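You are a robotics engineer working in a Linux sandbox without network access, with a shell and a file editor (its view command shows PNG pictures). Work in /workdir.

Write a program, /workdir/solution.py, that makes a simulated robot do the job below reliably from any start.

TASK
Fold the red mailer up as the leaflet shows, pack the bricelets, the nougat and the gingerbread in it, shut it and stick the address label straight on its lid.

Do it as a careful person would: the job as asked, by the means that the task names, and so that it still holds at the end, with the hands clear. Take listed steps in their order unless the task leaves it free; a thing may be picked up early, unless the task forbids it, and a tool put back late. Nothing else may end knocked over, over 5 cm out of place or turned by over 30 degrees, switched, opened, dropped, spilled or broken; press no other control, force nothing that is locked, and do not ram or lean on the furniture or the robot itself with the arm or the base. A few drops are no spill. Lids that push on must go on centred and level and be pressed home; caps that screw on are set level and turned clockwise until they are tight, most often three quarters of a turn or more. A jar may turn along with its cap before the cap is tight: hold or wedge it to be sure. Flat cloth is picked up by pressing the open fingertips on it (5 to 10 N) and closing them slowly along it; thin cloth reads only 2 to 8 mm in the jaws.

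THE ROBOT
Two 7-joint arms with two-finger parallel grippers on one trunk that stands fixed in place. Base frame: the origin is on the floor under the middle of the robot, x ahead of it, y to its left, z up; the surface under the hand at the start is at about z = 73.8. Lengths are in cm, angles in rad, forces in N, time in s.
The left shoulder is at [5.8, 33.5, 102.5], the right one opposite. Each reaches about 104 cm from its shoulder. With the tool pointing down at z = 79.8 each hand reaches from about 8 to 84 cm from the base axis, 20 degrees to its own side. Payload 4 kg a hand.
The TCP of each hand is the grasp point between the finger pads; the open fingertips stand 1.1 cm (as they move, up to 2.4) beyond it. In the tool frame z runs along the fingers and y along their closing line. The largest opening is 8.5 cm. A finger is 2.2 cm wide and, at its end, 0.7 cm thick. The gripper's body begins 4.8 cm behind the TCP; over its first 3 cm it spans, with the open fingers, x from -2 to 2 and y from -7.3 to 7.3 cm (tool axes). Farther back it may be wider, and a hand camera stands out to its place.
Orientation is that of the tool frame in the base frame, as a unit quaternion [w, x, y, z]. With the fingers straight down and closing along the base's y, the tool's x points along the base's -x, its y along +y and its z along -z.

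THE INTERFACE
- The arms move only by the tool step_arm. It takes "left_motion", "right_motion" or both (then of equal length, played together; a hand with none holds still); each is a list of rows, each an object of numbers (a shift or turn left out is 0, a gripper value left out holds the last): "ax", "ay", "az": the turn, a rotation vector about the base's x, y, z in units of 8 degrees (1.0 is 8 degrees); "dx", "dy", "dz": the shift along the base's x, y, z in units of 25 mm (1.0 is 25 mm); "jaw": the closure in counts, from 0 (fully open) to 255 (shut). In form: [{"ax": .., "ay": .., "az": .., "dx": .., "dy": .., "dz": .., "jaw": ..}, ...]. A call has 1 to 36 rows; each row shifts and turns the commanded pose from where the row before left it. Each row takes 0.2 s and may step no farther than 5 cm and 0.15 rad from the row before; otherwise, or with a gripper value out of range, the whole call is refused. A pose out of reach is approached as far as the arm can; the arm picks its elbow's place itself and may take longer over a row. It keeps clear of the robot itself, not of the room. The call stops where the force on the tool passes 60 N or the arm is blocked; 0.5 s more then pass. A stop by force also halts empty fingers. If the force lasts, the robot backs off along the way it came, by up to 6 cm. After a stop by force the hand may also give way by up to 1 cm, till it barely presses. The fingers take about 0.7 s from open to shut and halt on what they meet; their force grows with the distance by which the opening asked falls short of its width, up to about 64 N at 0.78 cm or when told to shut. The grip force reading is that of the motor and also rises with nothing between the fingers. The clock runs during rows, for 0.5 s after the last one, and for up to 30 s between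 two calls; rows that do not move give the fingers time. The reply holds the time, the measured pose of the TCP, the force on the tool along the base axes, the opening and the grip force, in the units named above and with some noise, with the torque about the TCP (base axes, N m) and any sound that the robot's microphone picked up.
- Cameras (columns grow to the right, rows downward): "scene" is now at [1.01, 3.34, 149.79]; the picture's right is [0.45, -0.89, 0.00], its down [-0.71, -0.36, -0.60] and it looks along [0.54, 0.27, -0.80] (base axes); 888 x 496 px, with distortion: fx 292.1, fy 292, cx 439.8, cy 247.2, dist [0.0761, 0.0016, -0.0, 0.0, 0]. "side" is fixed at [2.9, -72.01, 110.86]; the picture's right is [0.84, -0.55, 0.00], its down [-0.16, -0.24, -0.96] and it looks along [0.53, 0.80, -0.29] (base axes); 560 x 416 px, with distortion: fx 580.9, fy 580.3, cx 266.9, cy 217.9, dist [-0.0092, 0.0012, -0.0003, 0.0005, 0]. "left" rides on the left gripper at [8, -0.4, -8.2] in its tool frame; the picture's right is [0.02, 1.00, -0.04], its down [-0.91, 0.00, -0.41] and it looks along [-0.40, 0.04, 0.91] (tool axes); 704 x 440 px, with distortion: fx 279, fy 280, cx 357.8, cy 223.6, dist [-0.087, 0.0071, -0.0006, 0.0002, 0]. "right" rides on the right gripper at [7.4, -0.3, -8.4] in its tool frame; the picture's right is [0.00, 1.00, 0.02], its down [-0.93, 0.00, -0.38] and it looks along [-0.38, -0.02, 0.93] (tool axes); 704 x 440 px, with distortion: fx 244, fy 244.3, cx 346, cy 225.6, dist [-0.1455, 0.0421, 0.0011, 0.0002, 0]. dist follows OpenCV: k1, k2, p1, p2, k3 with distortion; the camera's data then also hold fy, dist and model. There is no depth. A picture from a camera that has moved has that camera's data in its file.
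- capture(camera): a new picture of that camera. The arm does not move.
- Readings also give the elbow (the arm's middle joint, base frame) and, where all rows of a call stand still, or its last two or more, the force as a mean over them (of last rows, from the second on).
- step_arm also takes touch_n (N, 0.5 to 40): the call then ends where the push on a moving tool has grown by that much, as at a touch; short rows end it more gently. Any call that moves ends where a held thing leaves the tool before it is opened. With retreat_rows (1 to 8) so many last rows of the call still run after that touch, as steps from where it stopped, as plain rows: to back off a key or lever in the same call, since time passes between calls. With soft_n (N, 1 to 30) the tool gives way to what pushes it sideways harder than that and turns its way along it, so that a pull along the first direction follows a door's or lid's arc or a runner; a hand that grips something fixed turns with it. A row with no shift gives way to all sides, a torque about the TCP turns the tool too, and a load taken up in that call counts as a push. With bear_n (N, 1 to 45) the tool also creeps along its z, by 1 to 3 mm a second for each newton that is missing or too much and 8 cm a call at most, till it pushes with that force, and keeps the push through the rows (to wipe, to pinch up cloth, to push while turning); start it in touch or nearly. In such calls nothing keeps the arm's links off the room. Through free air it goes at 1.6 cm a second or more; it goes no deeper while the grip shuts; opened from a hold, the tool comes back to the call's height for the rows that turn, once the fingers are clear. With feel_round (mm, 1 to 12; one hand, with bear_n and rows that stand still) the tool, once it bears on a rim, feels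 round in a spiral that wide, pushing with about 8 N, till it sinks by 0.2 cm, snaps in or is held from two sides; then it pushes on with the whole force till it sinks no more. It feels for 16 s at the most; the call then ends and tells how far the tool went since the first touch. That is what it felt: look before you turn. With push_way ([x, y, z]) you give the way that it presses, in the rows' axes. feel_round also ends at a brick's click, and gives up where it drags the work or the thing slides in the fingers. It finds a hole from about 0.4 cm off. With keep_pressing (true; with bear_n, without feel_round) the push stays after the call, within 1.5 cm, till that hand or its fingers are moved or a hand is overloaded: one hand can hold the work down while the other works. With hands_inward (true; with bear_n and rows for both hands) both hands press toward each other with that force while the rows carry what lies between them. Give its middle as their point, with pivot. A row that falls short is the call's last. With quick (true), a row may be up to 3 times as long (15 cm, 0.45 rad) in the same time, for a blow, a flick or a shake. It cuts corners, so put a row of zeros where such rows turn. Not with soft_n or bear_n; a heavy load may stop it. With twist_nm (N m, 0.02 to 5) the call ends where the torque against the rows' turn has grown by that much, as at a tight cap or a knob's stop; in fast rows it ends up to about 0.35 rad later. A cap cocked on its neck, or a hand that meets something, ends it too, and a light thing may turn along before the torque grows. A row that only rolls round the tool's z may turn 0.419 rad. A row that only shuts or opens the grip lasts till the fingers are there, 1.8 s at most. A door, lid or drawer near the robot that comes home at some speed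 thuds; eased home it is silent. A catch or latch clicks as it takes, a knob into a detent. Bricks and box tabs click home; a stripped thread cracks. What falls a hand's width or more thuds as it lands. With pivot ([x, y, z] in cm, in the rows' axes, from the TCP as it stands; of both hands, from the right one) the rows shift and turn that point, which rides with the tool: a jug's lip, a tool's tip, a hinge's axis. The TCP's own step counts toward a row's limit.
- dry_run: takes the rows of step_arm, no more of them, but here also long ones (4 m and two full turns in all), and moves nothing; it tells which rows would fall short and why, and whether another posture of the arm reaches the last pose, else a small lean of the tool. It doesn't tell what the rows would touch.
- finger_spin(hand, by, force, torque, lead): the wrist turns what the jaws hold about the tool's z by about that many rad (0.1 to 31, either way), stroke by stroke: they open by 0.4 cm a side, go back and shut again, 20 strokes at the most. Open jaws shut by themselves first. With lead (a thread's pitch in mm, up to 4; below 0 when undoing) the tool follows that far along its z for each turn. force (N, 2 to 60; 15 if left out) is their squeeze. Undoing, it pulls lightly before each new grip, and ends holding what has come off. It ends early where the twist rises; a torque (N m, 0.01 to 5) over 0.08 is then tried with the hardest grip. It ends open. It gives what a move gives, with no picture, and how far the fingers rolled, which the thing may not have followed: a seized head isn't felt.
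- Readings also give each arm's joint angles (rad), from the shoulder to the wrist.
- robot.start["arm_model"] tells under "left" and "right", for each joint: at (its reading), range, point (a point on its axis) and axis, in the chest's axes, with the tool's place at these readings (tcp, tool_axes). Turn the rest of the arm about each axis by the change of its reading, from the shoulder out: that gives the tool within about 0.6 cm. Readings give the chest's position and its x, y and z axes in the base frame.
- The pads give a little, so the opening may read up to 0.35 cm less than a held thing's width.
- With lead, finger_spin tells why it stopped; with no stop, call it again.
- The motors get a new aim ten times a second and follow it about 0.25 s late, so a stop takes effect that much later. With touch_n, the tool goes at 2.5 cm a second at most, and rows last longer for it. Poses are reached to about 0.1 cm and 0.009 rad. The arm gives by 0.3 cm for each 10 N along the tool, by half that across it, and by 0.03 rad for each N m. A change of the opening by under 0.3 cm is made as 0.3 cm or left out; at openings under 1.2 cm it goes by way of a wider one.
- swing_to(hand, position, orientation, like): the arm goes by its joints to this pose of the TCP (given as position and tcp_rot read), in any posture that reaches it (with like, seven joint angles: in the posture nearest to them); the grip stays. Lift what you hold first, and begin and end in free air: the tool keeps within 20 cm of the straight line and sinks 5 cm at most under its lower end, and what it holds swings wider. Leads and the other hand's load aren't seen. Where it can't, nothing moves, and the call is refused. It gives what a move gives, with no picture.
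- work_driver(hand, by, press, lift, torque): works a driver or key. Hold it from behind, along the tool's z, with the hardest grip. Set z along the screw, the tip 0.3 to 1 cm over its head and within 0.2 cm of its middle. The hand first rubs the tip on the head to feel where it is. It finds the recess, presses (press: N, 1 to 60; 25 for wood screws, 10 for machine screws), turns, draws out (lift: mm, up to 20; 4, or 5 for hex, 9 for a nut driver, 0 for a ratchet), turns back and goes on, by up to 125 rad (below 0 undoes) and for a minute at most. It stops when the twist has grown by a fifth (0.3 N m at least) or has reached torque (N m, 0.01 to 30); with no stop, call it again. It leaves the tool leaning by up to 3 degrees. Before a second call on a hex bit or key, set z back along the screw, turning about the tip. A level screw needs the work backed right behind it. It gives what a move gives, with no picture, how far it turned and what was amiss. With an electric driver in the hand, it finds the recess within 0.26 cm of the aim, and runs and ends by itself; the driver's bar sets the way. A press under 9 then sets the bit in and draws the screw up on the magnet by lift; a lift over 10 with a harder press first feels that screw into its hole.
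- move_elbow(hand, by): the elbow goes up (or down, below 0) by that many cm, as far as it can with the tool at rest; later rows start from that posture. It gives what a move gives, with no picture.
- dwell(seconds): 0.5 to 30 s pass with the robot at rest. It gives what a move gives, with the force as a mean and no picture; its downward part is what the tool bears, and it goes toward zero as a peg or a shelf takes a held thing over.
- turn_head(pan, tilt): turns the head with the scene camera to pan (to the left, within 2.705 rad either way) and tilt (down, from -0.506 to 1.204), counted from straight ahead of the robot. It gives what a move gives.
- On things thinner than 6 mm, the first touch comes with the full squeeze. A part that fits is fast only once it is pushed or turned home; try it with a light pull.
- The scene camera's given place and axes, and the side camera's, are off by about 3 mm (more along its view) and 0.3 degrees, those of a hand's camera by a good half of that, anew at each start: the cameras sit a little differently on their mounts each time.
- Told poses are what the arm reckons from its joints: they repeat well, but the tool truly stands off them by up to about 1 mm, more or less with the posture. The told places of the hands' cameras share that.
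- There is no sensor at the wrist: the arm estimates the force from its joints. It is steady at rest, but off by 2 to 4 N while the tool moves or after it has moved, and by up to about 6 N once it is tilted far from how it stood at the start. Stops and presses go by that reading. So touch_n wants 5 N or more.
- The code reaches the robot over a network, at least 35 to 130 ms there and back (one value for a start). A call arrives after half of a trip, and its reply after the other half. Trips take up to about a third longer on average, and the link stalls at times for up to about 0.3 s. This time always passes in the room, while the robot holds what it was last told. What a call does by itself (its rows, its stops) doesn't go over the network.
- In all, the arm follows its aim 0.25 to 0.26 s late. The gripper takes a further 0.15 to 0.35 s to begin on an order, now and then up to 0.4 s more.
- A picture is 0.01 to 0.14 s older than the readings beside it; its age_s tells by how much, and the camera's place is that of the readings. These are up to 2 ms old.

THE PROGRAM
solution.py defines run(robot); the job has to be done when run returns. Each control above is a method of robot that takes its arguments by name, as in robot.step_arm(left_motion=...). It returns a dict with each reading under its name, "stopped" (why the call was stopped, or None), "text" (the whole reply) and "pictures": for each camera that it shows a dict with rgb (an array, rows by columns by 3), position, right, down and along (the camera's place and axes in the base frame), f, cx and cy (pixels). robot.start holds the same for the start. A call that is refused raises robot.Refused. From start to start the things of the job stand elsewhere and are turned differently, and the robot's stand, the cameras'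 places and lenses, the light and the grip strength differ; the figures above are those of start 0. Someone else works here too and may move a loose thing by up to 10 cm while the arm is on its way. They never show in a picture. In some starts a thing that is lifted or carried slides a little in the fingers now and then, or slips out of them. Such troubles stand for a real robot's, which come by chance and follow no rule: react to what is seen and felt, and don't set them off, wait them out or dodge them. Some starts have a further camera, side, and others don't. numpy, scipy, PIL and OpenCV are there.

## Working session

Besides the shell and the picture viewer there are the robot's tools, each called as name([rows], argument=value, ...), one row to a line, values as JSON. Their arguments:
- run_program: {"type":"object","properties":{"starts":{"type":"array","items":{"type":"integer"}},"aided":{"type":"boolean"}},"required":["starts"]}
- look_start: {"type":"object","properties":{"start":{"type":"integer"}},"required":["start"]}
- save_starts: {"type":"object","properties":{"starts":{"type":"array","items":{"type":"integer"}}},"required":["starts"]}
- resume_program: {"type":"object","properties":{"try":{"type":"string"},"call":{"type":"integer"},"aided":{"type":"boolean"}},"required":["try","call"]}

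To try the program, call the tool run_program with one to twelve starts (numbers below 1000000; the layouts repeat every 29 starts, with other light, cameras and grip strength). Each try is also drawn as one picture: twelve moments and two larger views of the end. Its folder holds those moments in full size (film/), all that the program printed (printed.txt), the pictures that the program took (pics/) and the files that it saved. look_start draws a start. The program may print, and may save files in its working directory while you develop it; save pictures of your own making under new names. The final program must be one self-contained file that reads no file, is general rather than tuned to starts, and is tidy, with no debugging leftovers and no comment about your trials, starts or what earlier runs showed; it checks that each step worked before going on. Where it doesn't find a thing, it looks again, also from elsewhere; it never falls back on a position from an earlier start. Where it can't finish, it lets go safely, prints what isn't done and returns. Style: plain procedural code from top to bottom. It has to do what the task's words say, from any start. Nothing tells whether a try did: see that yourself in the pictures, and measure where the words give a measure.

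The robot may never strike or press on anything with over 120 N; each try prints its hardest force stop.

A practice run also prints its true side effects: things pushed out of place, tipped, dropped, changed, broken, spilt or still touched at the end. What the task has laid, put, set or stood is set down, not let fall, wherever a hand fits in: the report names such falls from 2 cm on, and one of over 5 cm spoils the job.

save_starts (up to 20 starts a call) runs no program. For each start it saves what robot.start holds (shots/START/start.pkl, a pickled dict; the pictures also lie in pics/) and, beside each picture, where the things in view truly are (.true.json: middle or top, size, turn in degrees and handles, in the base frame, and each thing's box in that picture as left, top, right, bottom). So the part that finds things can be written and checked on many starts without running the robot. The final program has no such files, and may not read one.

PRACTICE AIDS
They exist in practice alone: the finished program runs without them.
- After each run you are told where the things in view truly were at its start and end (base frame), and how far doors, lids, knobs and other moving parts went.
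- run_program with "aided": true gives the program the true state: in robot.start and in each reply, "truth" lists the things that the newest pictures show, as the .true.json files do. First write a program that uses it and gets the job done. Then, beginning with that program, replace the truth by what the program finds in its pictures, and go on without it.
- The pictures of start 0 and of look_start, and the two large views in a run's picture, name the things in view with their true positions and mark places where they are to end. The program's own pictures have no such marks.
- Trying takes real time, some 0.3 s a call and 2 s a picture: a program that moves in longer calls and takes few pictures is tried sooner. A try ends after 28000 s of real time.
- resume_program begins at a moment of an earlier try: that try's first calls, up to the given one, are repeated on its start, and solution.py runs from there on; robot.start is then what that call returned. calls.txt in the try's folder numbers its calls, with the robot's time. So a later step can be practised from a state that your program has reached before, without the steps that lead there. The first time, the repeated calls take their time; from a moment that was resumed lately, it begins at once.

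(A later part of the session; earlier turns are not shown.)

```bash
cd /workdir && wc -l src/*.py && cat src/a_base.py src/b_vision.py
```

```text
  228 src/a_base.py
  272 src/b_vision.py
  102 src/c_find.py
  156 src/d_prep.py
   87 src/e_cartons.py
  296 src/f_fold.py
  127 src/g_lid.py
   68 src/h_label.py
   41 src/y_run.py
   70 src/z_dev.py
 1447 total
"""Folds the red mailer, packs three cartons into it, shuts it and labels it.

Lengths are in cm and angles in degrees. Most motions are written in the frame of the thing in
work: u to its right, v away from the robot, z up. A side is -1 for left and 1 for right, and names
the hand on that side as well. A waypoint is (TCP position, tool axes, jaw opening) in the base frame.
"""
from types import SimpleNamespace

import cv2
import numpy as np
from scipy.ndimage import gaussian_filter1d, map_coordinates
from scipy.spatial.transform import Rotation

X, Y, UP = np.eye(3)
LEFT, RIGHT = SIDES = (-1, 1)
HAND = {LEFT: "left", RIGHT: "right"}
OPEN = 8.5
CARD = 0.19
ELBOW_OUT = [-0.6, 0.55, -1.25, 1.45, 0.5, 1.5, 2.5]

state = SimpleNamespace()


class Trouble(Exception):
    """A step did not work."""


# ---------------------------------------------------------------- geometry

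def vec(*values):
    return np.array(values, float)


def unit(v):
    return np.asarray(v, float) / np.linalg.norm(v, axis=-1, keepdims=True)


def sin(angle):
    return np.sin(np.radians(angle))


def cos(angle):
    return np.cos(np.radians(angle))


def bearing(v):
    return np.degrees(np.arctan2(v[1], v[0]))


def wrap(angle, period=360):
    return (angle + period / 2) % period - period / 2


def span(first, last, step):
    return np.linspace(first, last, int(np.ceil(abs(last - first) / step)) + 1)


def turn(axis, angle):
    return cv2.Rodrigues(unit(axis) * np.radians(angle))[0]


def frame(z, x):
    z = unit(z)
    x = unit(vec(*x) - z * (z @ x))
    return np.stack([x, np.cross(z, x), z], 1)


def down(camera, lean_u=0.0, lean_v=0.0):
    """Tool axes pointing down, the camera at that angle from +v toward +u, the wrist leaning by these slopes."""
    return frame((-lean_u, -lean_v, -1), (sin(camera), cos(camera), 0))


def finger_length(opening):
    """How far the fingertips stand beyond the TCP."""
    return np.sqrt(5.75 ** 2 - (opening / 2 - 0.57) ** 2) - 3.3


def work_at(place):
    """Makes a thing's place the frame of the motions that follow."""
    state.origin = vec(place["x"], place["y"], place["z"])
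    state.axes = turn(UP, place["yaw"])


def at(point, tool, opening=0.0, finger=0):
    """The waypoint that puts the fingertips at a point; with finger +-1, the inner edge of that fingertip."""
    tcp = vec(*point) - tool[:, 2] * finger_length(opening) - finger * tool[:, 1] * opening / 2
    return state.origin + state.axes @ tcp, state.axes @ tool, opening


# ---------------------------------------------------------------- motion

def read(reply):
    state.readings.update(reply)
    return reply


def pose(side):
    w, x, y, z = state.readings[HAND[side] + "_tcp_rot"]
    return vec(*state.readings[HAND[side] + "_position"]), Rotation.from_quat([x, y, z, w]).as_matrix()


def gap(side):
    return state.readings[HAND[side] + "_finger_gap"]


def force(side):
    return vec(*state.readings[HAND[side] + "_contact_force"])


def shoulder(side):
    return vec(*state.readings["chest position"]) + vec(5.8, -side * 33.5, 0)


def leeway(side, waypoint):
    """How far the wrist stays within the arm's reach."""
    distance = np.linalg.norm(waypoint[0] - 31 * waypoint[1][:, 2] - shoulder(side))
    return min(distance - 25, 73 - distance)


def fingertips(side):
    tcp, tool = pose(side)
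    return state.axes.T @ (tcp + tool[:, 2] * finger_length(gap(side)) - state.origin)


def here(side, shift=(0, 0, 0), opening=None):
    tcp, tool, asked = state.aim[side]
    return tcp + state.axes @ vec(*shift), tool, asked if opening is None else opening


def wait(seconds):
    read(state.robot.dwell(seconds=seconds))


def turn_between(a, b):
    return Rotation.from_matrix(b[1] @ a[1].T).as_rotvec()


def blend(side, a, b, part):
    """A waypoint between two others; the wrist rolls the way round that its joint range allows."""
    leans, rolls = [], []
    for _, tool, _ in (a, b):
        across = np.cross(-UP, tool[:, 2])
        size = np.linalg.norm(across)
        leans.append(across / max(size, 1e-9) * np.arctan2(size, -tool[2, 2]))
        roll = bearing(cv2.Rodrigues(-leans[-1])[0] @ tool[:, 0])
        rolls.append(wrap(roll - 45 * side) + 45 * side)
    roll = rolls[0] + (rolls[1] - rolls[0]) * part
    lean = cv2.Rodrigues(leans[0] + (leans[1] - leans[0]) * part)[0]
    return a[0] + (b[0] - a[0]) * part, lean @ frame(-UP, (cos(roll), sin(roll), 0)), a[2] + (b[2] - a[2]) * part


def row(a, b):
    values = [*(b[0] - a[0]) / 2.5, *np.degrees(turn_between(a, b)) / 8, np.clip(255 * (1 - b[2] / OPEN), 0, 255)]
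    return dict(zip(("dx", "dy", "dz", "ax", "ay", "az", "jaw"), map(float, values)))


def move(paths, step=4.0, turn_step=0.13, **options):
    """Leads one or both hands through their waypoints. Tells whether a touch ended it."""
    ways = {side: [state.aim[side]] for side in paths}
    for goals in zip(*paths.values()):
        count = 1
        for side, goal in zip(paths, goals):
            last = ways[side][-1]
            rates = [turn_between(blend(side, last, goal, f), blend(side, last, goal, f + 0.1)) for f in (0, 0.45, 0.9)]
            count = max(count, np.linalg.norm(goal[0] - last[0]) / step,
                        10 * np.linalg.norm(rates, axis=1).max() / turn_step)
        for side, goal in zip(paths, goals):
            last = ways[side][-1]
            ways[side] += [blend(side, last, goal, f) for f in span(0, 1, 1 / count)[1:]]
    done, total = 0, len(ways[next(iter(paths))]) - 1
    while done < total:
        count = min(36, total - done)
        rows = {}
        for side, way in ways.items():
            points = [state.aim[side]] + way[done + 1:done + 1 + count]
            rows[HAND[side] + "_motion"] = [row(a, b) for a, b in zip(points, points[1:])]
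        reply = read(state.robot.step_arm(**rows, **options))
        stop, short = reply["stopped"], "out of reach" in reply["text"]
        if stop:
            count = min([count] + [int(word) for word in stop.split() if word.isdigit()][:1])
        done += max(count, 1)
        for side, way in ways.items():
            tcp, tool, opening = way[done]
            if stop or short:
                tcp, tool = pose(side)
            elif np.linalg.norm(force(side)) < 4:
                tcp = (tcp + pose(side)[0]) / 2
            state.aim[side] = tcp, tool, opening
        if short:
            raise Trouble("a pose is out of reach")
        if stop and "left the tool" not in stop:
            if "touch_n" in options:
                return True
            raise Trouble("the arm was " + stop)
    return False


def go(side, *way, **options):
    return move({side: way}, **options)


def press(side, newtons):
    """Lowers a hand that is about to touch until it bears with that force."""
    for _ in range(10):
        missing = newtons - force(side)[2]
        if missing < 3:
            return
        go(side, here(side, (0, 0, -missing / 30)), step=0.5)
    raise Trouble("the hand finds nothing to press on")


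def swing(side, waypoint, **options):
    """Goes to a waypoint by the joints."""
    x, y, z, w = map(float, Rotation.from_matrix(waypoint[1]).as_quat())
    read(state.robot.swing_to(hand=HAND[side], position=waypoint[0].tolist(), orientation=[w, x, y, z], **options))
    state.aim[side] = (*pose(side), state.aim[side][2])


def home(side):
    """Where a hand hides nothing on the table from the head's camera."""
    return vec(50, -side * 30, state.table + 32), frame(-UP, -X), OPEN


def swing_home(side):
    """Takes an arm home in its usual posture."""
    swing(side, home(side), like=ELBOW_OUT)


# ---------------------------------------------------------------- seeing

def robot_spheres():
    """Spheres (x, y, z, radius) that cover both arms."""
    spheres = []
    for side in SIDES:
        tcp, tool = pose(side)
        half, tip = gap(side) / 2, finger_length(gap(side))
        parts = [(0, 0, -7, 3.2), (0, 0, -11, 4.6), (-3.5, 0, -10.3, 3.5), (8.4, 0, -10, 3), (5, 0, -16, 6.3)]
        parts += [(0, 0, z, 5.3) for z in span(-16, -31, 4)]
        for k in (-1, 1):
            parts += [(0, k * (half + 0.6), tip - back, 1.5) for back in (0.8, 2, 3.2)]
            parts += [(0, k * (half + 1.6), tip - 5.2, 2.6), (0, k * (4 + half / 5), -6.3, 3.1)]
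        spheres += [(*(tcp + tool @ part[:3]), part[3]) for part in np.array(parts)]
        elbow = vec(*state.readings[HAND[side] + "_elbow"])
        for end in (tcp - 31 * tool[:, 2], shoulder(side)):
            spheres += [(*point, 6) for point in np.linspace(elbow, end, 10)]
    return np.array(spheres)


def look(*cameras):
    """New pictures, each with its camera's name and the arms' places."""
    views = []
    for camera in cameras:
        name = HAND.get(camera, camera)
        view = dict(state.robot.capture(camera=name)["pictures"][name])
        view.update(name=name, rgb=np.asarray(view["rgb"], np.float32), spheres=robot_spheres())
        views.append(view)
    return views


def camera_pose(view, mounts):
    """The camera's place and axes, corrected for how it sits on its mount."""
    error = vec(*[mounts.get((view["name"], k), 0) for k in range(6)])
    axes = unit([view["right"], view["down"], view["along"]]).T
    return vec(*view["position"]) + axes @ error[:3], axes @ cv2.Rodrigues(np.radians(error[3:]))[0]


def sample(view, image, points):
    """An image's values at points of the camera frame, and whether they lie inside the picture."""
    depth = np.maximum(points[..., 2], 1e-3)
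    x, y = points[..., 0] / depth, points[..., 1] / depth
    k1, k2, p1, p2, k3 = view.get("dist", np.zeros(5))
    r = np.minimum(x * x + y * y, 9)
    gain = 1 + r * (k1 + r * (k2 + r * k3))
    column = view["cx"] + view["f"] * (x * gain + 2 * p1 * x * y + p2 * (r + 2 * x * x))
    line = view["cy"] + view.get("fy", view["f"]) * (y * gain + p1 * (r + 2 * y * y) + 2 * p2 * x * y)
    inside = (r < 3) & (1 + r * (3 * k1 + r * (5 * k2 + r * 7 * k3)) > 0.2)
    inside &= (column > 1) & (column < image.shape[1] - 2) & (line > 1) & (line < image.shape[0] - 2)
    return map_coordinates(image, [line, column], order=1, mode="nearest"), inside


def hidden(view, points):
    """Whether an arm stands before these points of the camera frame."""
    eye, axes = camera_pose(view, state.mounts)
    centres, radii = (view["spheres"][:, :3] - eye) @ axes, view["spheres"][:, 3]
    tangents = (centres ** 2).sum(1) - radii ** 2
    along = unit(points) @ centres.T
    nearer = along - radii < np.linalg.norm(points, axis=-1, keepdims=True)
    return ((tangents > 4) & (along > 0) & (along ** 2 > tangents) & nearer).any(-1)


def seen_at(view, image, points):
    """An image's values at points of the base frame; zero where the camera cannot see them."""
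    eye, axes = camera_pose(view, state.mounts)
    points = (points - eye) @ axes
    values, inside = sample(view, image, points)
    return values * (inside & ~hidden(view, points))


def edges_in(view, polygons, mounts):
    """The polygons' edges in the camera frame: starts, ends, and inward normals of their planes of sight."""
    eye, axes = camera_pose(view, mounts)
    starts = (np.vstack(polygons) - eye) @ axes
    ends = (np.vstack([part for p in polygons for part in (p[1:], p[:1])]) - eye) @ axes
    middles = (np.repeat([p.mean(0) for p in polygons], [len(p) for p in polygons], 0) - eye) @ axes
    normals = unit(np.cross(starts, ends))
    return starts, ends, normals * np.sign((normals * middles).sum(1, keepdims=True))


def covered(points, polygons, normals):
    """Whether the lines of sight through these points meet one of the convex polygons."""
    within = normals @ points.T > 0
    return np.any([part.all(0) for part in np.split(within, np.cumsum([len(p) for p in polygons])[:-1])], 0)


def match_area(views, colour, shape, guesses, spread, reach):
    """Moves a shape until it covers most of its colour and least of anything else."""
    middle = np.vstack(shape(guesses[0])).mean(0)
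    grid = np.stack(np.meshgrid(*[np.linspace(-reach, reach, 81)] * 2), -1).reshape(-1, 2)
    samples = []
    for view in views:
        eye, axes = camera_pose(view, state.mounts)
        centre = (middle - eye) @ axes
        points = centre + grid @ frame(centre, (1, 0.4, 0))[:, :2].T
        values, inside = sample(view, colour(view), points)
        inside &= ~hidden(view, 1.5 * points)
        samples.append((points[inside], values[inside]))

    def worth(place, guess):
        polygons = shape(place)
        total = -sum(((place[key] - guess[key]) / spread[key]) ** 2 for key in spread)
        for view, (points, values) in zip(views, samples):
            total += values[covered(points, polygons, edges_in(view, polygons, state.mounts)[2])].sum()
        return total

    results = []
    for guess in sorted(guesses, key=lambda g: -worth(g, g))[:3]:
        place, best = guess, worth(guess, guess)
        for size in (1, 1, 0.5, 0.5, 0.25, 0.25, 0.12):
            for key in spread:
                for sign in (-1, 1):
                    while True:
                        trial = {**place, key: place[key] + sign * size * spread[key]}
                        value = worth(trial, guess)
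                        if value <= best:
                            break
                        place, best = trial, value
        results.append((best, place))
    return max(results, key=lambda result: result[0])[1]


def outline_offsets(view, image, polygons, mounts, reach):
    """Points along a shape's outline (edge, part of it, outward direction), and how far outside them its colour ends."""
    starts, ends, normals = edges_in(view, polygons, mounts)
    counts = np.ceil(np.linalg.norm(ends - starts, axis=1) / 0.7).astype(int)
    edge = np.repeat(np.arange(len(counts)), counts)
    part = np.concatenate([(np.arange(n) + 0.5) / n for n in counts])[:, None]
    points, outward = starts[edge] + part * (ends - starts)[edge], -normals[edge]
    free = covered(points - 0.4 * outward, polygons, normals) & sample(view, image, points)[1]
    for away in (0.1, 0.7):
        free &= ~covered(points + away * outward, polygons, normals) & ~hidden(view, points + away * outward)
    points, outward = points[free], outward[free]
    steps = span(-reach - 0.5, reach + 0.5, 0.05)
    profiles, inside = sample(view, image, points[:, None] + steps[:, None] * outward[:, None])
    falls = np.maximum(-gaussian_filter1d(profiles, 2, order=1), 0) * inside
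    peaks = steps[np.argmax(falls / (1 + (steps / reach) ** 2), 1)]
    falls = falls * (abs(steps - peaks[:, None]) < 0.45)
    offsets = falls @ steps / (falls.sum(1) + 1e-9)
    return edge[free], part[free], outward, np.where(falls.sum(1) > 0.6, offsets, np.inf)


def match_outline(views, colour, shape, guess, spread, reaches=(1.5, 1.0, 0.6, 0.4)):
    """Lays a shape's outline exactly on its colour's edges. 'fit' is the share of the outline found there."""
    images = [colour(view) for view in views]
    place, keys = dict(guess), list(spread)
    for reach in reaches:
        trials = [place] + [{**place, key: place[key] + 0.01 * spread[key]} for key in keys]
        shapes = [shape(trial) for trial in trials]
        slopes, offsets = [], []
        for view, image in zip(views, images):
            edge, part, outward, offset = outline_offsets(view, image, shapes[0], {**state.mounts, **place}, reach)
            edges = [edges_in(view, polygons, {**state.mounts, **trial}) for trial, polygons in zip(trials, shapes)]
            moved = np.array([((a + part * (b - a)) * outward).sum(1) for a, b in ((e[0][edge], e[1][edge]) for e in edges)])
            slopes.append(100 * (moved[1:] - moved[0]).T)
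            offsets.append(offset)
        slopes, offsets = np.vstack(slopes), np.concatenate(offsets)
        count = len(offsets)
        slopes, offsets = slopes[np.isfinite(offsets)], offsets[np.isfinite(offsets)]
        strayed = vec(*[(place[key] - guess[key]) / spread[key] for key in keys])
        change = np.zeros(len(keys))
        for _ in range(6):
            weights = 10 / (1 + ((offsets - slopes @ change) / (0.6 * reach)) ** 2) ** 2
            change = np.linalg.solve((slopes.T * weights) @ slopes + np.eye(len(keys)), (slopes.T * weights) @ offsets - strayed)
        place.update({key: place[key] + step * spread[key] for key, step in zip(keys, change)})
        place["fit"] = (abs(offsets - slopes @ change) < 0.3).sum() / max(count, 20)
    return place


def placed(place, points):
    return np.asarray(points, float) @ turn(UP, place["yaw"]).T + vec(place["x"], place["y"], place["z"])


def rectangle(place):
    u, v = place["length"] / 2, place["width"] / 2
    return [placed(place, [(-u, -v, 0), (u, -v, 0), (u, v, 0), (-u, v, 0)])]


def level(z):
    """A half-centimetre grid of points over the table, at height z."""
    return np.stack(np.meshgrid(span(15, 95, 0.5), span(-70, 70, 0.5), [z]), -1)[:, :, 0]


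def densest(points, values, size):
    """The point of such a grid with the highest values round it."""
    x, y, z = points.reshape(-1, 3)[np.argmax(cv2.GaussianBlur(values.astype(np.float32), (0, 0), 2 * size))]
    return {"x": x, "y": y, "z": z}


def ratio(a, b, middle, width):
    """From -1 to 1 as a / b passes the middle value."""
    return np.clip(np.log((a + 3) / (b + 3) / middle) / width, -1, 1)


def channels(view):
    return cv2.split(cv2.GaussianBlur(view["rgb"], (0, 0), 0.6))


def red(view):
    r, g, _ = channels(view)
    return ratio(r, g, 1.66, 0.25)


def green(view):
    r, g, b = channels(view)
    return np.minimum(ratio(g, r, 1.1, 0.15), ratio(g, b, 1.0, 0.1))


def blue(view):
    r, g, b = channels(view)
    return np.minimum(ratio(b, r, 1.2, 0.3), ratio(b, g, 1.02, 0.15))


def pale_at(place):
    """The colour of a pale rectangle: nearer in brightness to its inside than to what lies round it."""
    def pale(view):
        _, g, b = channels(view)
        corners = rectangle(place)[0]
        rim = np.vstack([np.linspace(a, b, 20) for a, b in zip(corners, np.roll(corners, 1, 0))]) - corners.mean(0)
        inner = seen_at(view, g + b, corners.mean(0) + 0.7 * rim)
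        outer = seen_at(view, g + b, corners.mean(0) + rim + 3 * unit(rim))
        inner, outer = np.percentile(inner, 80) + 1, np.percentile(outer, 80) + 1
        return ratio(g + b, max(inner, 1.2 * outer) + outer, 0.5, 0.12)
    return pale


# ---------------------------------------------------------------- the mailer's shape

def across(*rows):
    """A symmetric outline from its right half."""
    return list(rows) + [(-u, v) for u, v in reversed(rows)]


def mailer_panels():
    """Each panel of the flat blank: the panel it hangs on, a point and the axis of its crease, its outline."""
    panels = {
        "floor": (None, (0, 0), X, across((9.3, -5.85), (9.3, 5.85))),
        "front": ("floor", (0, -5.85), -X, across((9.07, -12.95), (9.07, -5.85))),
        "back": ("floor", (0, 5.85), X, across((9.07, 5.85), (9.07, 13.05))),
        "lid": ("back", (0, 13.05), X, across((8.5, 13.05), (8.5, 24.45))),
        "tuck": ("lid", (0, 24.45), X, across((8.05, 24.45), (8, 29.3), (7.45, 30.6), (6.1, 31.15))),
    }
    ear = [(9.07, 6.1), (14.45, 6.2), (14.45, 11.25), (11.9, 12.7), (9.07, 12.85)]
    wing = [(8.5, 13.3), (10.3, 13.65), (12.55, 15.15), (14.8, 18), (14.8, 21.7), (8.5, 24.1)]
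    for side in SIDES:
        for name, parent, u, outline in (
                ("front ear", "front", 9.07, [(u, -v) for u, v in ear]),
                ("back ear", "back", 9.07, ear),
                ("wing", "lid", 8.5, wing),
                ("outer", "floor", 9.3, [(9.3, -5.85), (16.5, -5.85), (16.5, 5.85), (9.3, 5.85)]),
                ("top", ("outer", side), 16.5, [(16.5, -5.6), (17, -5.6), (17, 5.6), (16.5, 5.6)]),
                ("inner", ("top", side), 17, [(17, -5.6), (24, -5.25), (24, 5.25), (17, 5.6)])):
            panels[name, side] = (parent, (side * u, 0), -side * Y, [(side * a, b) for a, b in outline])
    return {name: (parent, vec(*point, CARD / 2), axis, np.array([(*p, CARD / 2) for p in outline]))
            for name, (parent, point, axis, outline) in panels.items()}


PANELS = mailer_panels()


def mailer(place):
    """The panels' outlines in the base frame, for a place and the creases' angles."""
    poses = {None: (turn(UP, place["yaw"]), vec(place["x"], place["y"], place["z"]))}
    polygons = []
    for name, (parent, point, axis, outline) in PANELS.items():
        axes, origin = poses[parent]
        folded = axes @ turn(axis, place.get(name, 0))
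        poses[name] = folded, origin + (axes - folded) @ point
        polygons.append(outline @ folded.T + poses[name][1])
    return polygons
```

```bash
cd /workdir && cat src/c_find.py src/d_prep.py src/e_cartons.py
```

```text
# ---------------------------------------------------------------- finding things

CARTONS = {"bricelets": (12.5, 5.2), "nougat": (11.5, 4.0), "gingerbread": (10.0, 5.5)}
CARTON_HEIGHT = 1.6
FEEDER_HEIGHT = 7.5
BAND = 1.7


def local(place, points):
    """Base-frame points in a place's own frame."""
    return (np.asarray(points) - placed(place, (0, 0, 0))) @ turn(UP, place["yaw"])


def on_table(points):
    """Whether points lie over the table's free part, in front of the leaflet."""
    points = local(state.edge, points)
    return (abs(points[..., 0]) < 54) & (points[..., 1] > 0) & (points[..., 1] < 44 + 6 * (abs(points[..., 0]) > 28))


def paleness(view, points):
    """How much brighter than the table round it each grid point is."""
    _, g, b = channels(view)
    bright = seen_at(view, (g + b) / 2, points)
    usable = on_table(points) & (bright > 0) & (seen_at(view, red(view), points) < -0.5)
    weight = usable.astype(np.float32)
    for _ in range(3):
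        table = cv2.GaussianBlur(bright * weight, (0, 0), 16) / (cv2.GaussianBlur(weight, (0, 0), 16) + 1e-6) + 1
        weight = (usable & (abs(bright / table - 1) < 0.2)).astype(np.float32)
    return np.where(usable, bright / table - 1, 0)


def find_blank(view):
    points = level(state.table)
    spot = densest(points, np.maximum(seen_at(view, red(view), points), 0), 9)
    guesses = [{**spot, "x": spot["x"] + 5 * sin(yaw), "y": spot["y"] - 5 * cos(yaw), "yaw": yaw, **dict.fromkeys(PANELS, 0)}
               for yaw in range(-270, 90, 15)]
    spread = {"x": 3, "y": 3, "yaw": 10}
    return match_outline([view], red, mailer, match_area([view], red, mailer, guesses, spread, 40), {**spread, "z": 1})


def find_edge(view, blank):
    """The table's front edge: the first long line before the mailer where the picture turns darker."""
    depths = span(8, 30, 0.25)
    grid = np.stack(np.meshgrid(-depths, span(-50, 50, 1), [0]), -1)[:, :, 0][..., [1, 0, 2]]
    image = sum(channels(view)) * (red(view) < -0.3)
    yaws = span(-105, -75, 0.5)
    falls = []
    for yaw in yaws:
        bright = seen_at(view, image, placed({**blank, "yaw": yaw}, grid))
        seen = (bright[:, :-3] > 0) & (bright[:, 3:] > 0)
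        falls.append((ratio(bright[:, :-3], bright[:, 3:], 1, 0.2) * seen).sum(0) / (seen.sum(0) + 10))
    falls = np.array(falls)
    first = np.argmax(falls.max(0) > 0.6 * falls.max())
    best, depth = np.unravel_index(np.argmax(falls[:, first:first + 8]), falls[:, first:first + 8].shape)
    x, y, z = placed({**blank, "yaw": yaws[best]}, (0, 0.6 - depths[first + depth], 0))
    return {"x": x, "y": y, "z": z, "yaw": yaws[best], "fit": falls.max()}


def spot_carton(name, view):
    """A carton's rough place from one picture."""
    points = level(state.table + CARTON_HEIGHT)
    length, width = CARTONS[name]
    colour = {"nougat": green, "gingerbread": blue}.get(name)
    values = seen_at(view, colour(view), points) if colour else 3 * paleness(view, points)
    apart = np.linalg.norm(local(state.label, points)[..., :2] - (0, 3), axis=-1) > 16
    guess = {**densest(points, np.clip(values, 0, 1) * on_table(points) * apart, 2.5), "length": length, "width": width}
    colour = colour or pale_at({**guess, "yaw": 0, "length": 6, "width": 6})
    guesses = [{**guess, "yaw": yaw} for yaw in range(0, 180, 15)]
    return measure_carton(name, view, match_area([view], colour, rectangle, guesses, {"x": 2, "y": 2, "yaw": 10}, 12))


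def measure_carton(name, view, guess):
    colour = {"nougat": green, "gingerbread": blue}.get(name) or pale_at(guess)
    place = match_outline([view], colour, rectangle, guess, {"x": 1, "y": 1, "yaw": 10, "length": 0.8, "width": 0.4})
    a, b, c, d = rectangle(place)[0]
    filled = (seen_at(view, colour(view), np.linspace(np.linspace(a, b, 25), np.linspace(d, c, 25), 15)) > 0).mean()
    sized = np.allclose((place["length"], place["width"]), CARTONS[name], rtol=0.1, atol=1.2)
    return {**place, "fit": place["fit"] * (filled > 0.4) * sized}


def spot_label(view):
    """The label's white part, found with the red band and the dark feeder behind it."""
    points = level(state.table + FEEDER_HEIGHT)
    pale = np.clip(paleness(view, points), -0.5, 0.5).astype(np.float32)
    redness = (seen_at(view, red(view), points) > 0).astype(np.float32)
    offsets = np.stack(np.meshgrid(span(-12, 12, 0.5), span(-12, 12, 0.5), [0]), -1)[:, :, 0]
    results = []
    for yaw in range(-180, 1, 6):
        u, v, _ = np.moveaxis(offsets @ turn(UP, yaw), -1, 0)
        white, band, feeder = [1.0 * ((abs(u) < 5) & (v > a) & (v < b)) for a, b in ((-3.7, 3.7), (3.7, 5.5), (5.5, 10))]
        scores = cv2.filter2D(pale, -1, white - feeder) + cv2.filter2D(redness, -1, 2 * band - feeder)
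        results.append((scores.max(), yaw, *points.reshape(-1, 3)[np.argmax(scores)]))
    _, yaw, x, y, z = max(results)
    return measure_label([view], {"x": x, "y": y, "z": z, "yaw": yaw, "length": 10, "width": 9.1 - BAND})


def measure_label(views, guess):
    spread = {"x": 2, "y": 2, "yaw": 20}
    place = match_area(views, pale_at(guess), rectangle, [guess], spread, 12)
    return match_outline(views, pale_at(place), rectangle, place, {**spread, "z": 0.05, "length": 0.2, "width": 0.2})


def locate(creases=None, hands=(), others=({},)):
    """Measures the mailer's place and these creases' angles anew; others are states that it may be in as well."""
    spread = {"x": 1.5, "y": 1.5, "yaw": 4, **(creases or {})}
    guesses = [{**box, "x": box["x"] + dx, "y": box["y"] + dy}
               for box in ({**state.box, **other} for other in others) for dx in (0, -6, 6) for dy in (0, -6, 6)]
    for cameras in (hands, SIDES):
        views = look("scene", *cameras)
        place = match_outline(views, red, mailer, match_area(views, red, mailer, guesses, spread, 36), spread)
        if place["fit"] > 0.6:
            moved = np.hypot(place["x"] - state.box["x"], place["y"] - state.box["y"]) + abs(place["yaw"] - state.box["yaw"]) / 6
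            state.box = place
            work_at(place)
            return moved
    raise Trouble("the mailer is not seen as it should be")


# ---------------------------------------------------------------- getting ready

def go_home():
    move({side: [home(side)] for side in SIDES})


def look_round(find, what):
    """Looks for a thing with the head's camera, then with the head turned, then with the hands' cameras."""
    for pan, camera in ((0, "scene"), (0.35, "scene"), (-0.35, "scene"), (0, LEFT), (0, RIGHT)):
        if pan:
            read(state.robot.turn_head(pan=pan, tilt=1.0))
        view = look(camera)[0]
        if pan:
            read(state.robot.turn_head(pan=0, tilt=1.0))
        place = find(view)
        if place["fit"] > 0.6:
            return place
    raise Trouble(f"the {what} is not in sight")


def calibrate():
    """Feels the table's height and finds, on the flat blank, how the cameras sit on their mounts."""
    for _ in range(3):
        state.box = look_round(find_blank, "mailer")
        x, y, z = placed(state.box, (0, 5, 0))
        work_at({"x": min(x, 58), "y": y, "z": z, "yaw": -90})
        views = []
        for u, v, height, camera in ((14, -3, 27, 180), (12, 0, 17, 90), (13, 6, 24, 0)):
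            move({side: [at((side * u, v, height), down(side * camera), OPEN)] for side in SIDES})
            views += look(*SIDES)
        side = LEFT if y > 0 else RIGHT
        work_at(state.box)
        move({side: [at((side * 2, 0, 12), down(0), OPEN)], -side: [home(-side)]})
        go(side, at((side * 2, 0, 3), down(0), OPEN))
        touched = go(side, at((side * 2, 0, -2.5), down(0), OPEN), step=0.2, touch_n=8)
        height = state.origin[2] + fingertips(side)[2] - CARD
        go(side, here(side, (0, 0, 12)), home(side))
        if touched and locate() < 0.3:
            spread = {(name, k): size * error for name, size in (("scene", 1), ("left", 0.6), ("right", 0.6))
                      for k, error in enumerate((0.3, 0.3, 0.8, 0.3, 0.3, 0.3))}
            guess = {**state.box, "z": height, **dict.fromkeys(spread, 0)}
            place = match_outline(views + look("scene"), red, mailer, guess, {"x": 3, "y": 3, "yaw": 10, **spread},
                                  (2.5, 1.5, 1.0, 0.6, 0.4))
            if place["fit"] > 0.7:
                state.mounts = {key: place.pop(key) for key in spread}
                state.box, state.table = place, height
                return
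    raise Trouble("the flat mailer could not be measured")


def survey():
    read(state.robot.turn_head(pan=0, tilt=1.0))
    state.aim = {side: (*pose(side), OPEN) for side in SIDES}
    for side in sorted(SIDES, key=lambda s: abs(pose(s)[0][1])):
        swing_home(side)
    calibrate()
    state.edge = look_round(lambda view: find_edge(view, state.box), "table's edge")
    state.label = look_round(spot_label, "label")
    state.cartons = {name: look_round(lambda view: spot_carton(name, view), name) for name in CARTONS}


def choose_places():
    """Where to start the fold over the table's edge and where to go on: clear of the feeder, midway between the arms."""
    edge = state.edge
    feeder = local(edge, placed(state.label, [(u, v, 0) for u in (-6, 6) for v in (-2, 10.6)]))[:, 0].max()
    cartons = min(local(edge, rectangle(carton)[0])[:, 0].min() for carton in state.cartons.values())
    middle, depth, _ = local(edge, (53, 0, 0))
    u = max(feeder + 29.5, np.clip(cartons - 26.5, middle - 6, middle))
    state.overhang = dict(zip("xyz", placed(edge, (u, 8.5, 0))), yaw=edge["yaw"])
    state.bench = dict(zip("xyz", placed(edge, (u, max(depth, 10), 0))), yaw=-90)


def next_push(box):
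    """Where the next push takes the blank toward the table's edge, and the point and outward direction that each hand pushes at."""
    u, v, _ = local(state.overhang, placed(box, (0, 0, 0)))
    yaw = wrap(box["yaw"] - state.overhang["yaw"])
    spots = {side: (vec(side * 15.9, 5.85, 0), Y) for side in SIDES}
    if v > 1 and abs(yaw) < 3 * v:
        u, v, yaw = u + v * sin(yaw / 2), 0, 0
    elif v > 1 and yaw > 0:
        u, v = u + v * sin(yaw) / cos(yaw), 0
    elif abs(yaw) > 4:
        spots = {side: (vec(side * 14.45, -7.6 if side * yaw > 0 else 9.6, 0), side * X) for side in SIDES}
        pivot = np.clip(np.clip(u / sin(yaw), *(v - vec(6.5, -1)) / (1 - cos(yaw))), -4, 16)
        u, v, yaw = u - pivot * sin(yaw), v - pivot * (1 - cos(yaw)), 0
    else:
        return None, None
    return dict(zip("xyz", placed(state.overhang, (u, v, 0))), yaw=state.overhang["yaw"] + yaw), spots


def way_to(goal, start):
    """Places on the arc from one place to another."""
    yaw, shift = wrap(goal["yaw"] - start["yaw"]) + 1e-6, local(start, placed(goal, (0, 0, 0)))
    return [dict(zip("xyz", placed(start, turn(UP, (f - 1) * yaw / 2) @ shift * sin(f * yaw / 2) / sin(yaw / 2))),
                 yaw=start["yaw"] + f * yaw) for f in span(0, 1, 0.1)]


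def distance_to(polygons):
    """A function that tells how near a rectangle comes to these polygons, seen from above."""
    free = np.ones((400, 400), np.uint8)
    for polygon in polygons:
        cv2.fillConvexPoly(free, np.round(2 * polygon[:, :2] + (100, 200)).astype(np.int32), 0)
    distances = cv2.distanceTransform(free, cv2.DIST_L2, 5) / 2

    def distance(place):
        corners = rectangle(place)[0][:, :2]
        cells = np.round(2 * np.linspace(corners, np.roll(corners, 1, 0), 12) + (100, 200)).astype(int).clip(0, 399)
        return distances[cells[..., 1], cells[..., 0]].min()
    return distance


def make_room():
    """Sets aside the cartons that lie on the blank or in its way."""
    choose_places()
    way = [state.box]
    while goal := next_push(way[-1])[0]:
        way += way_to(goal, way[-1])
    way += way_to(state.overhang, way[-1])
    swept = [panel for place in way for panel in mailer(place)]
    flaps = {"length": 49, "width": 12}
    swept += [rectangle({**place, "length": 36, "width": 20})[0] for place in way]
    swept += rectangle({**state.overhang, **flaps, "width": 34})
    swept += [rectangle({**place, **flaps})[0] for place in way_to(state.bench, state.overhang)]
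    from_mailer = distance_to(swept)
    for name in CARTONS:
        for _ in range(4):
            carton = state.cartons[name]
            if from_mailer(carton) > 1:
                break
            from_others = distance_to([rectangle(other)[0] for other in state.cartons.values() if other is not carton])
            spots = [{**carton, "x": carton["x"] + dx, "y": carton["y"] + dy, "yaw": yaw, "cost": np.hypot(dx, dy) + cost}
                     for dx in range(-12, 30, 2) for dy in range(-24, 1, 2) for yaw, cost in ((carton["yaw"], 0), (0, 5))]
            spots = (spot for spot in sorted(spots, key=lambda s: s["cost"])
                     if from_mailer(spot) > 3 and from_others(spot) > 3.5 and on_table(rectangle(spot)[0] - 4 * X).all())
            spot = next(spots, None)
            if spot is None:
                break
            set_aside(name, spot)


# ---------------------------------------------------------------- the cartons

def over_carton(carton, height, opening, back=0.0):
    """The right hand with its jaws across a carton and its fingertips at that height over the table."""
    yaw = wrap(carton["yaw"] - 10, 180) + 10
    tool = frame(-UP, (cos(yaw), sin(yaw), 0))
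    tcp = vec(carton["x"], carton["y"], state.table + height + finger_length(carton["width"]))
    return tcp - back * tool[:, 0], tool, opening


def holding():
    return state.readings["right_grip_force"] > 0.8


def squeeze(width):
    """Shuts the jaws just enough to hold a soft carton; only a short last step touches it gently."""
    for opening in width - 0.08 - 0.07 * np.arange(5):
        go(RIGHT, here(RIGHT, opening=opening + 0.34))
        go(RIGHT, here(RIGHT, opening=opening))
        if state.readings["right_grip_force"] > 2.3:
            break
    return opening


def pick(name):
    """Takes a carton gently by its long sides and lifts it a little."""
    for _ in range(5):
        carton = state.cartons[name]
        go(RIGHT, over_carton(carton, 11, OPEN, 6))
        seen = spot_carton(name, look(RIGHT)[0])
        if seen["fit"] < 0.6:
            go(RIGHT, home(RIGHT))
            state.cartons[name] = look_round(lambda view: spot_carton(name, view), name)
            continue
        state.cartons[name] = seen
        if np.hypot(seen["x"] - carton["x"], seen["y"] - carton["y"]) > 2:
            continue
        opening = min(seen["width"] + 1.6, OPEN)
        go(RIGHT, over_carton(seen, 3, opening))
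        again = measure_carton(name, look(RIGHT)[0], seen)
        if again["fit"] > 0.4 and np.hypot(again["x"] - seen["x"], again["y"] - seen["y"]) < 0.7:
            if not go(RIGHT, over_carton(seen, 0.4, opening), touch_n=10):
                go(RIGHT, here(RIGHT, opening=seen["width"] + 0.6))
                go(RIGHT, over_carton(seen, 3, squeeze(seen["width"])), step=1.5)
                if holding():
                    return seen
        go(RIGHT, here(RIGHT, opening=min(seen["width"] + 1.6, OPEN)))
        go(RIGHT, here(RIGHT, (0, 0, 9)))
    raise Trouble(f"the {name} could not be picked up")


def set_aside(name, spot):
    spot = {**spot, "width": pick(name)["width"]}
    grip = state.aim[RIGHT][2]
    go(RIGHT, over_carton(spot, 3, grip), step=2.5)
    if holding():
        go(RIGHT, over_carton(spot, 0.5, grip), touch_n=10)
    go(RIGHT, here(RIGHT, opening=min(spot["width"] + 1.6, OPEN)))
    go(RIGHT, here(RIGHT, (0, 0, 6)), home(RIGHT))
    state.cartons[name] = look_round(lambda view: spot_carton(name, view), name)


def pack(name):
    """Lays a carton on the pile in the middle of the box, where the wings and the tuck pass it."""
    height = CARD + CARTON_HEIGHT * list(CARTONS).index(name)
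    tool = down(-90, 0, -0.09)
    for _ in range(4):
        width = pick(name)["width"]
        grip = state.aim[RIGHT][2]
        locate(OPEN_BOX)
        go(RIGHT, at((24, -2, 4), down(-90), grip), at((20, -2, 10), tool, grip))
        if holding():
            go(RIGHT, at((0, -2, 10), tool, grip), at((0, -0.3, 7), tool, grip))
            if holding():
                go(RIGHT, at((0, 0.2, max(height + 0.9, 1.4)), tool, grip), touch_n=12)
                go(RIGHT, here(RIGHT, opening=width + 0.6))
                go(RIGHT, at((0, -0.5, 8), tool, width + 0.6), at((0, -2, 12), tool, width + 0.6), step=2)
                go(RIGHT, at((26, -2, 12), tool, width + 0.6))
                return
            go(RIGHT, at((0, -2, 12), tool, grip))
        go(RIGHT, at((26, -2, 14), tool, grip), home(RIGHT))
        state.cartons[name] = look_round(lambda view: spot_carton(name, view), name)
        if (abs(local(state.box, placed(state.cartons[name], (0, 0, 0)))[:2]) < (9, 7)).all():
            return
    raise Trouble(f"the {name} kept slipping")
```

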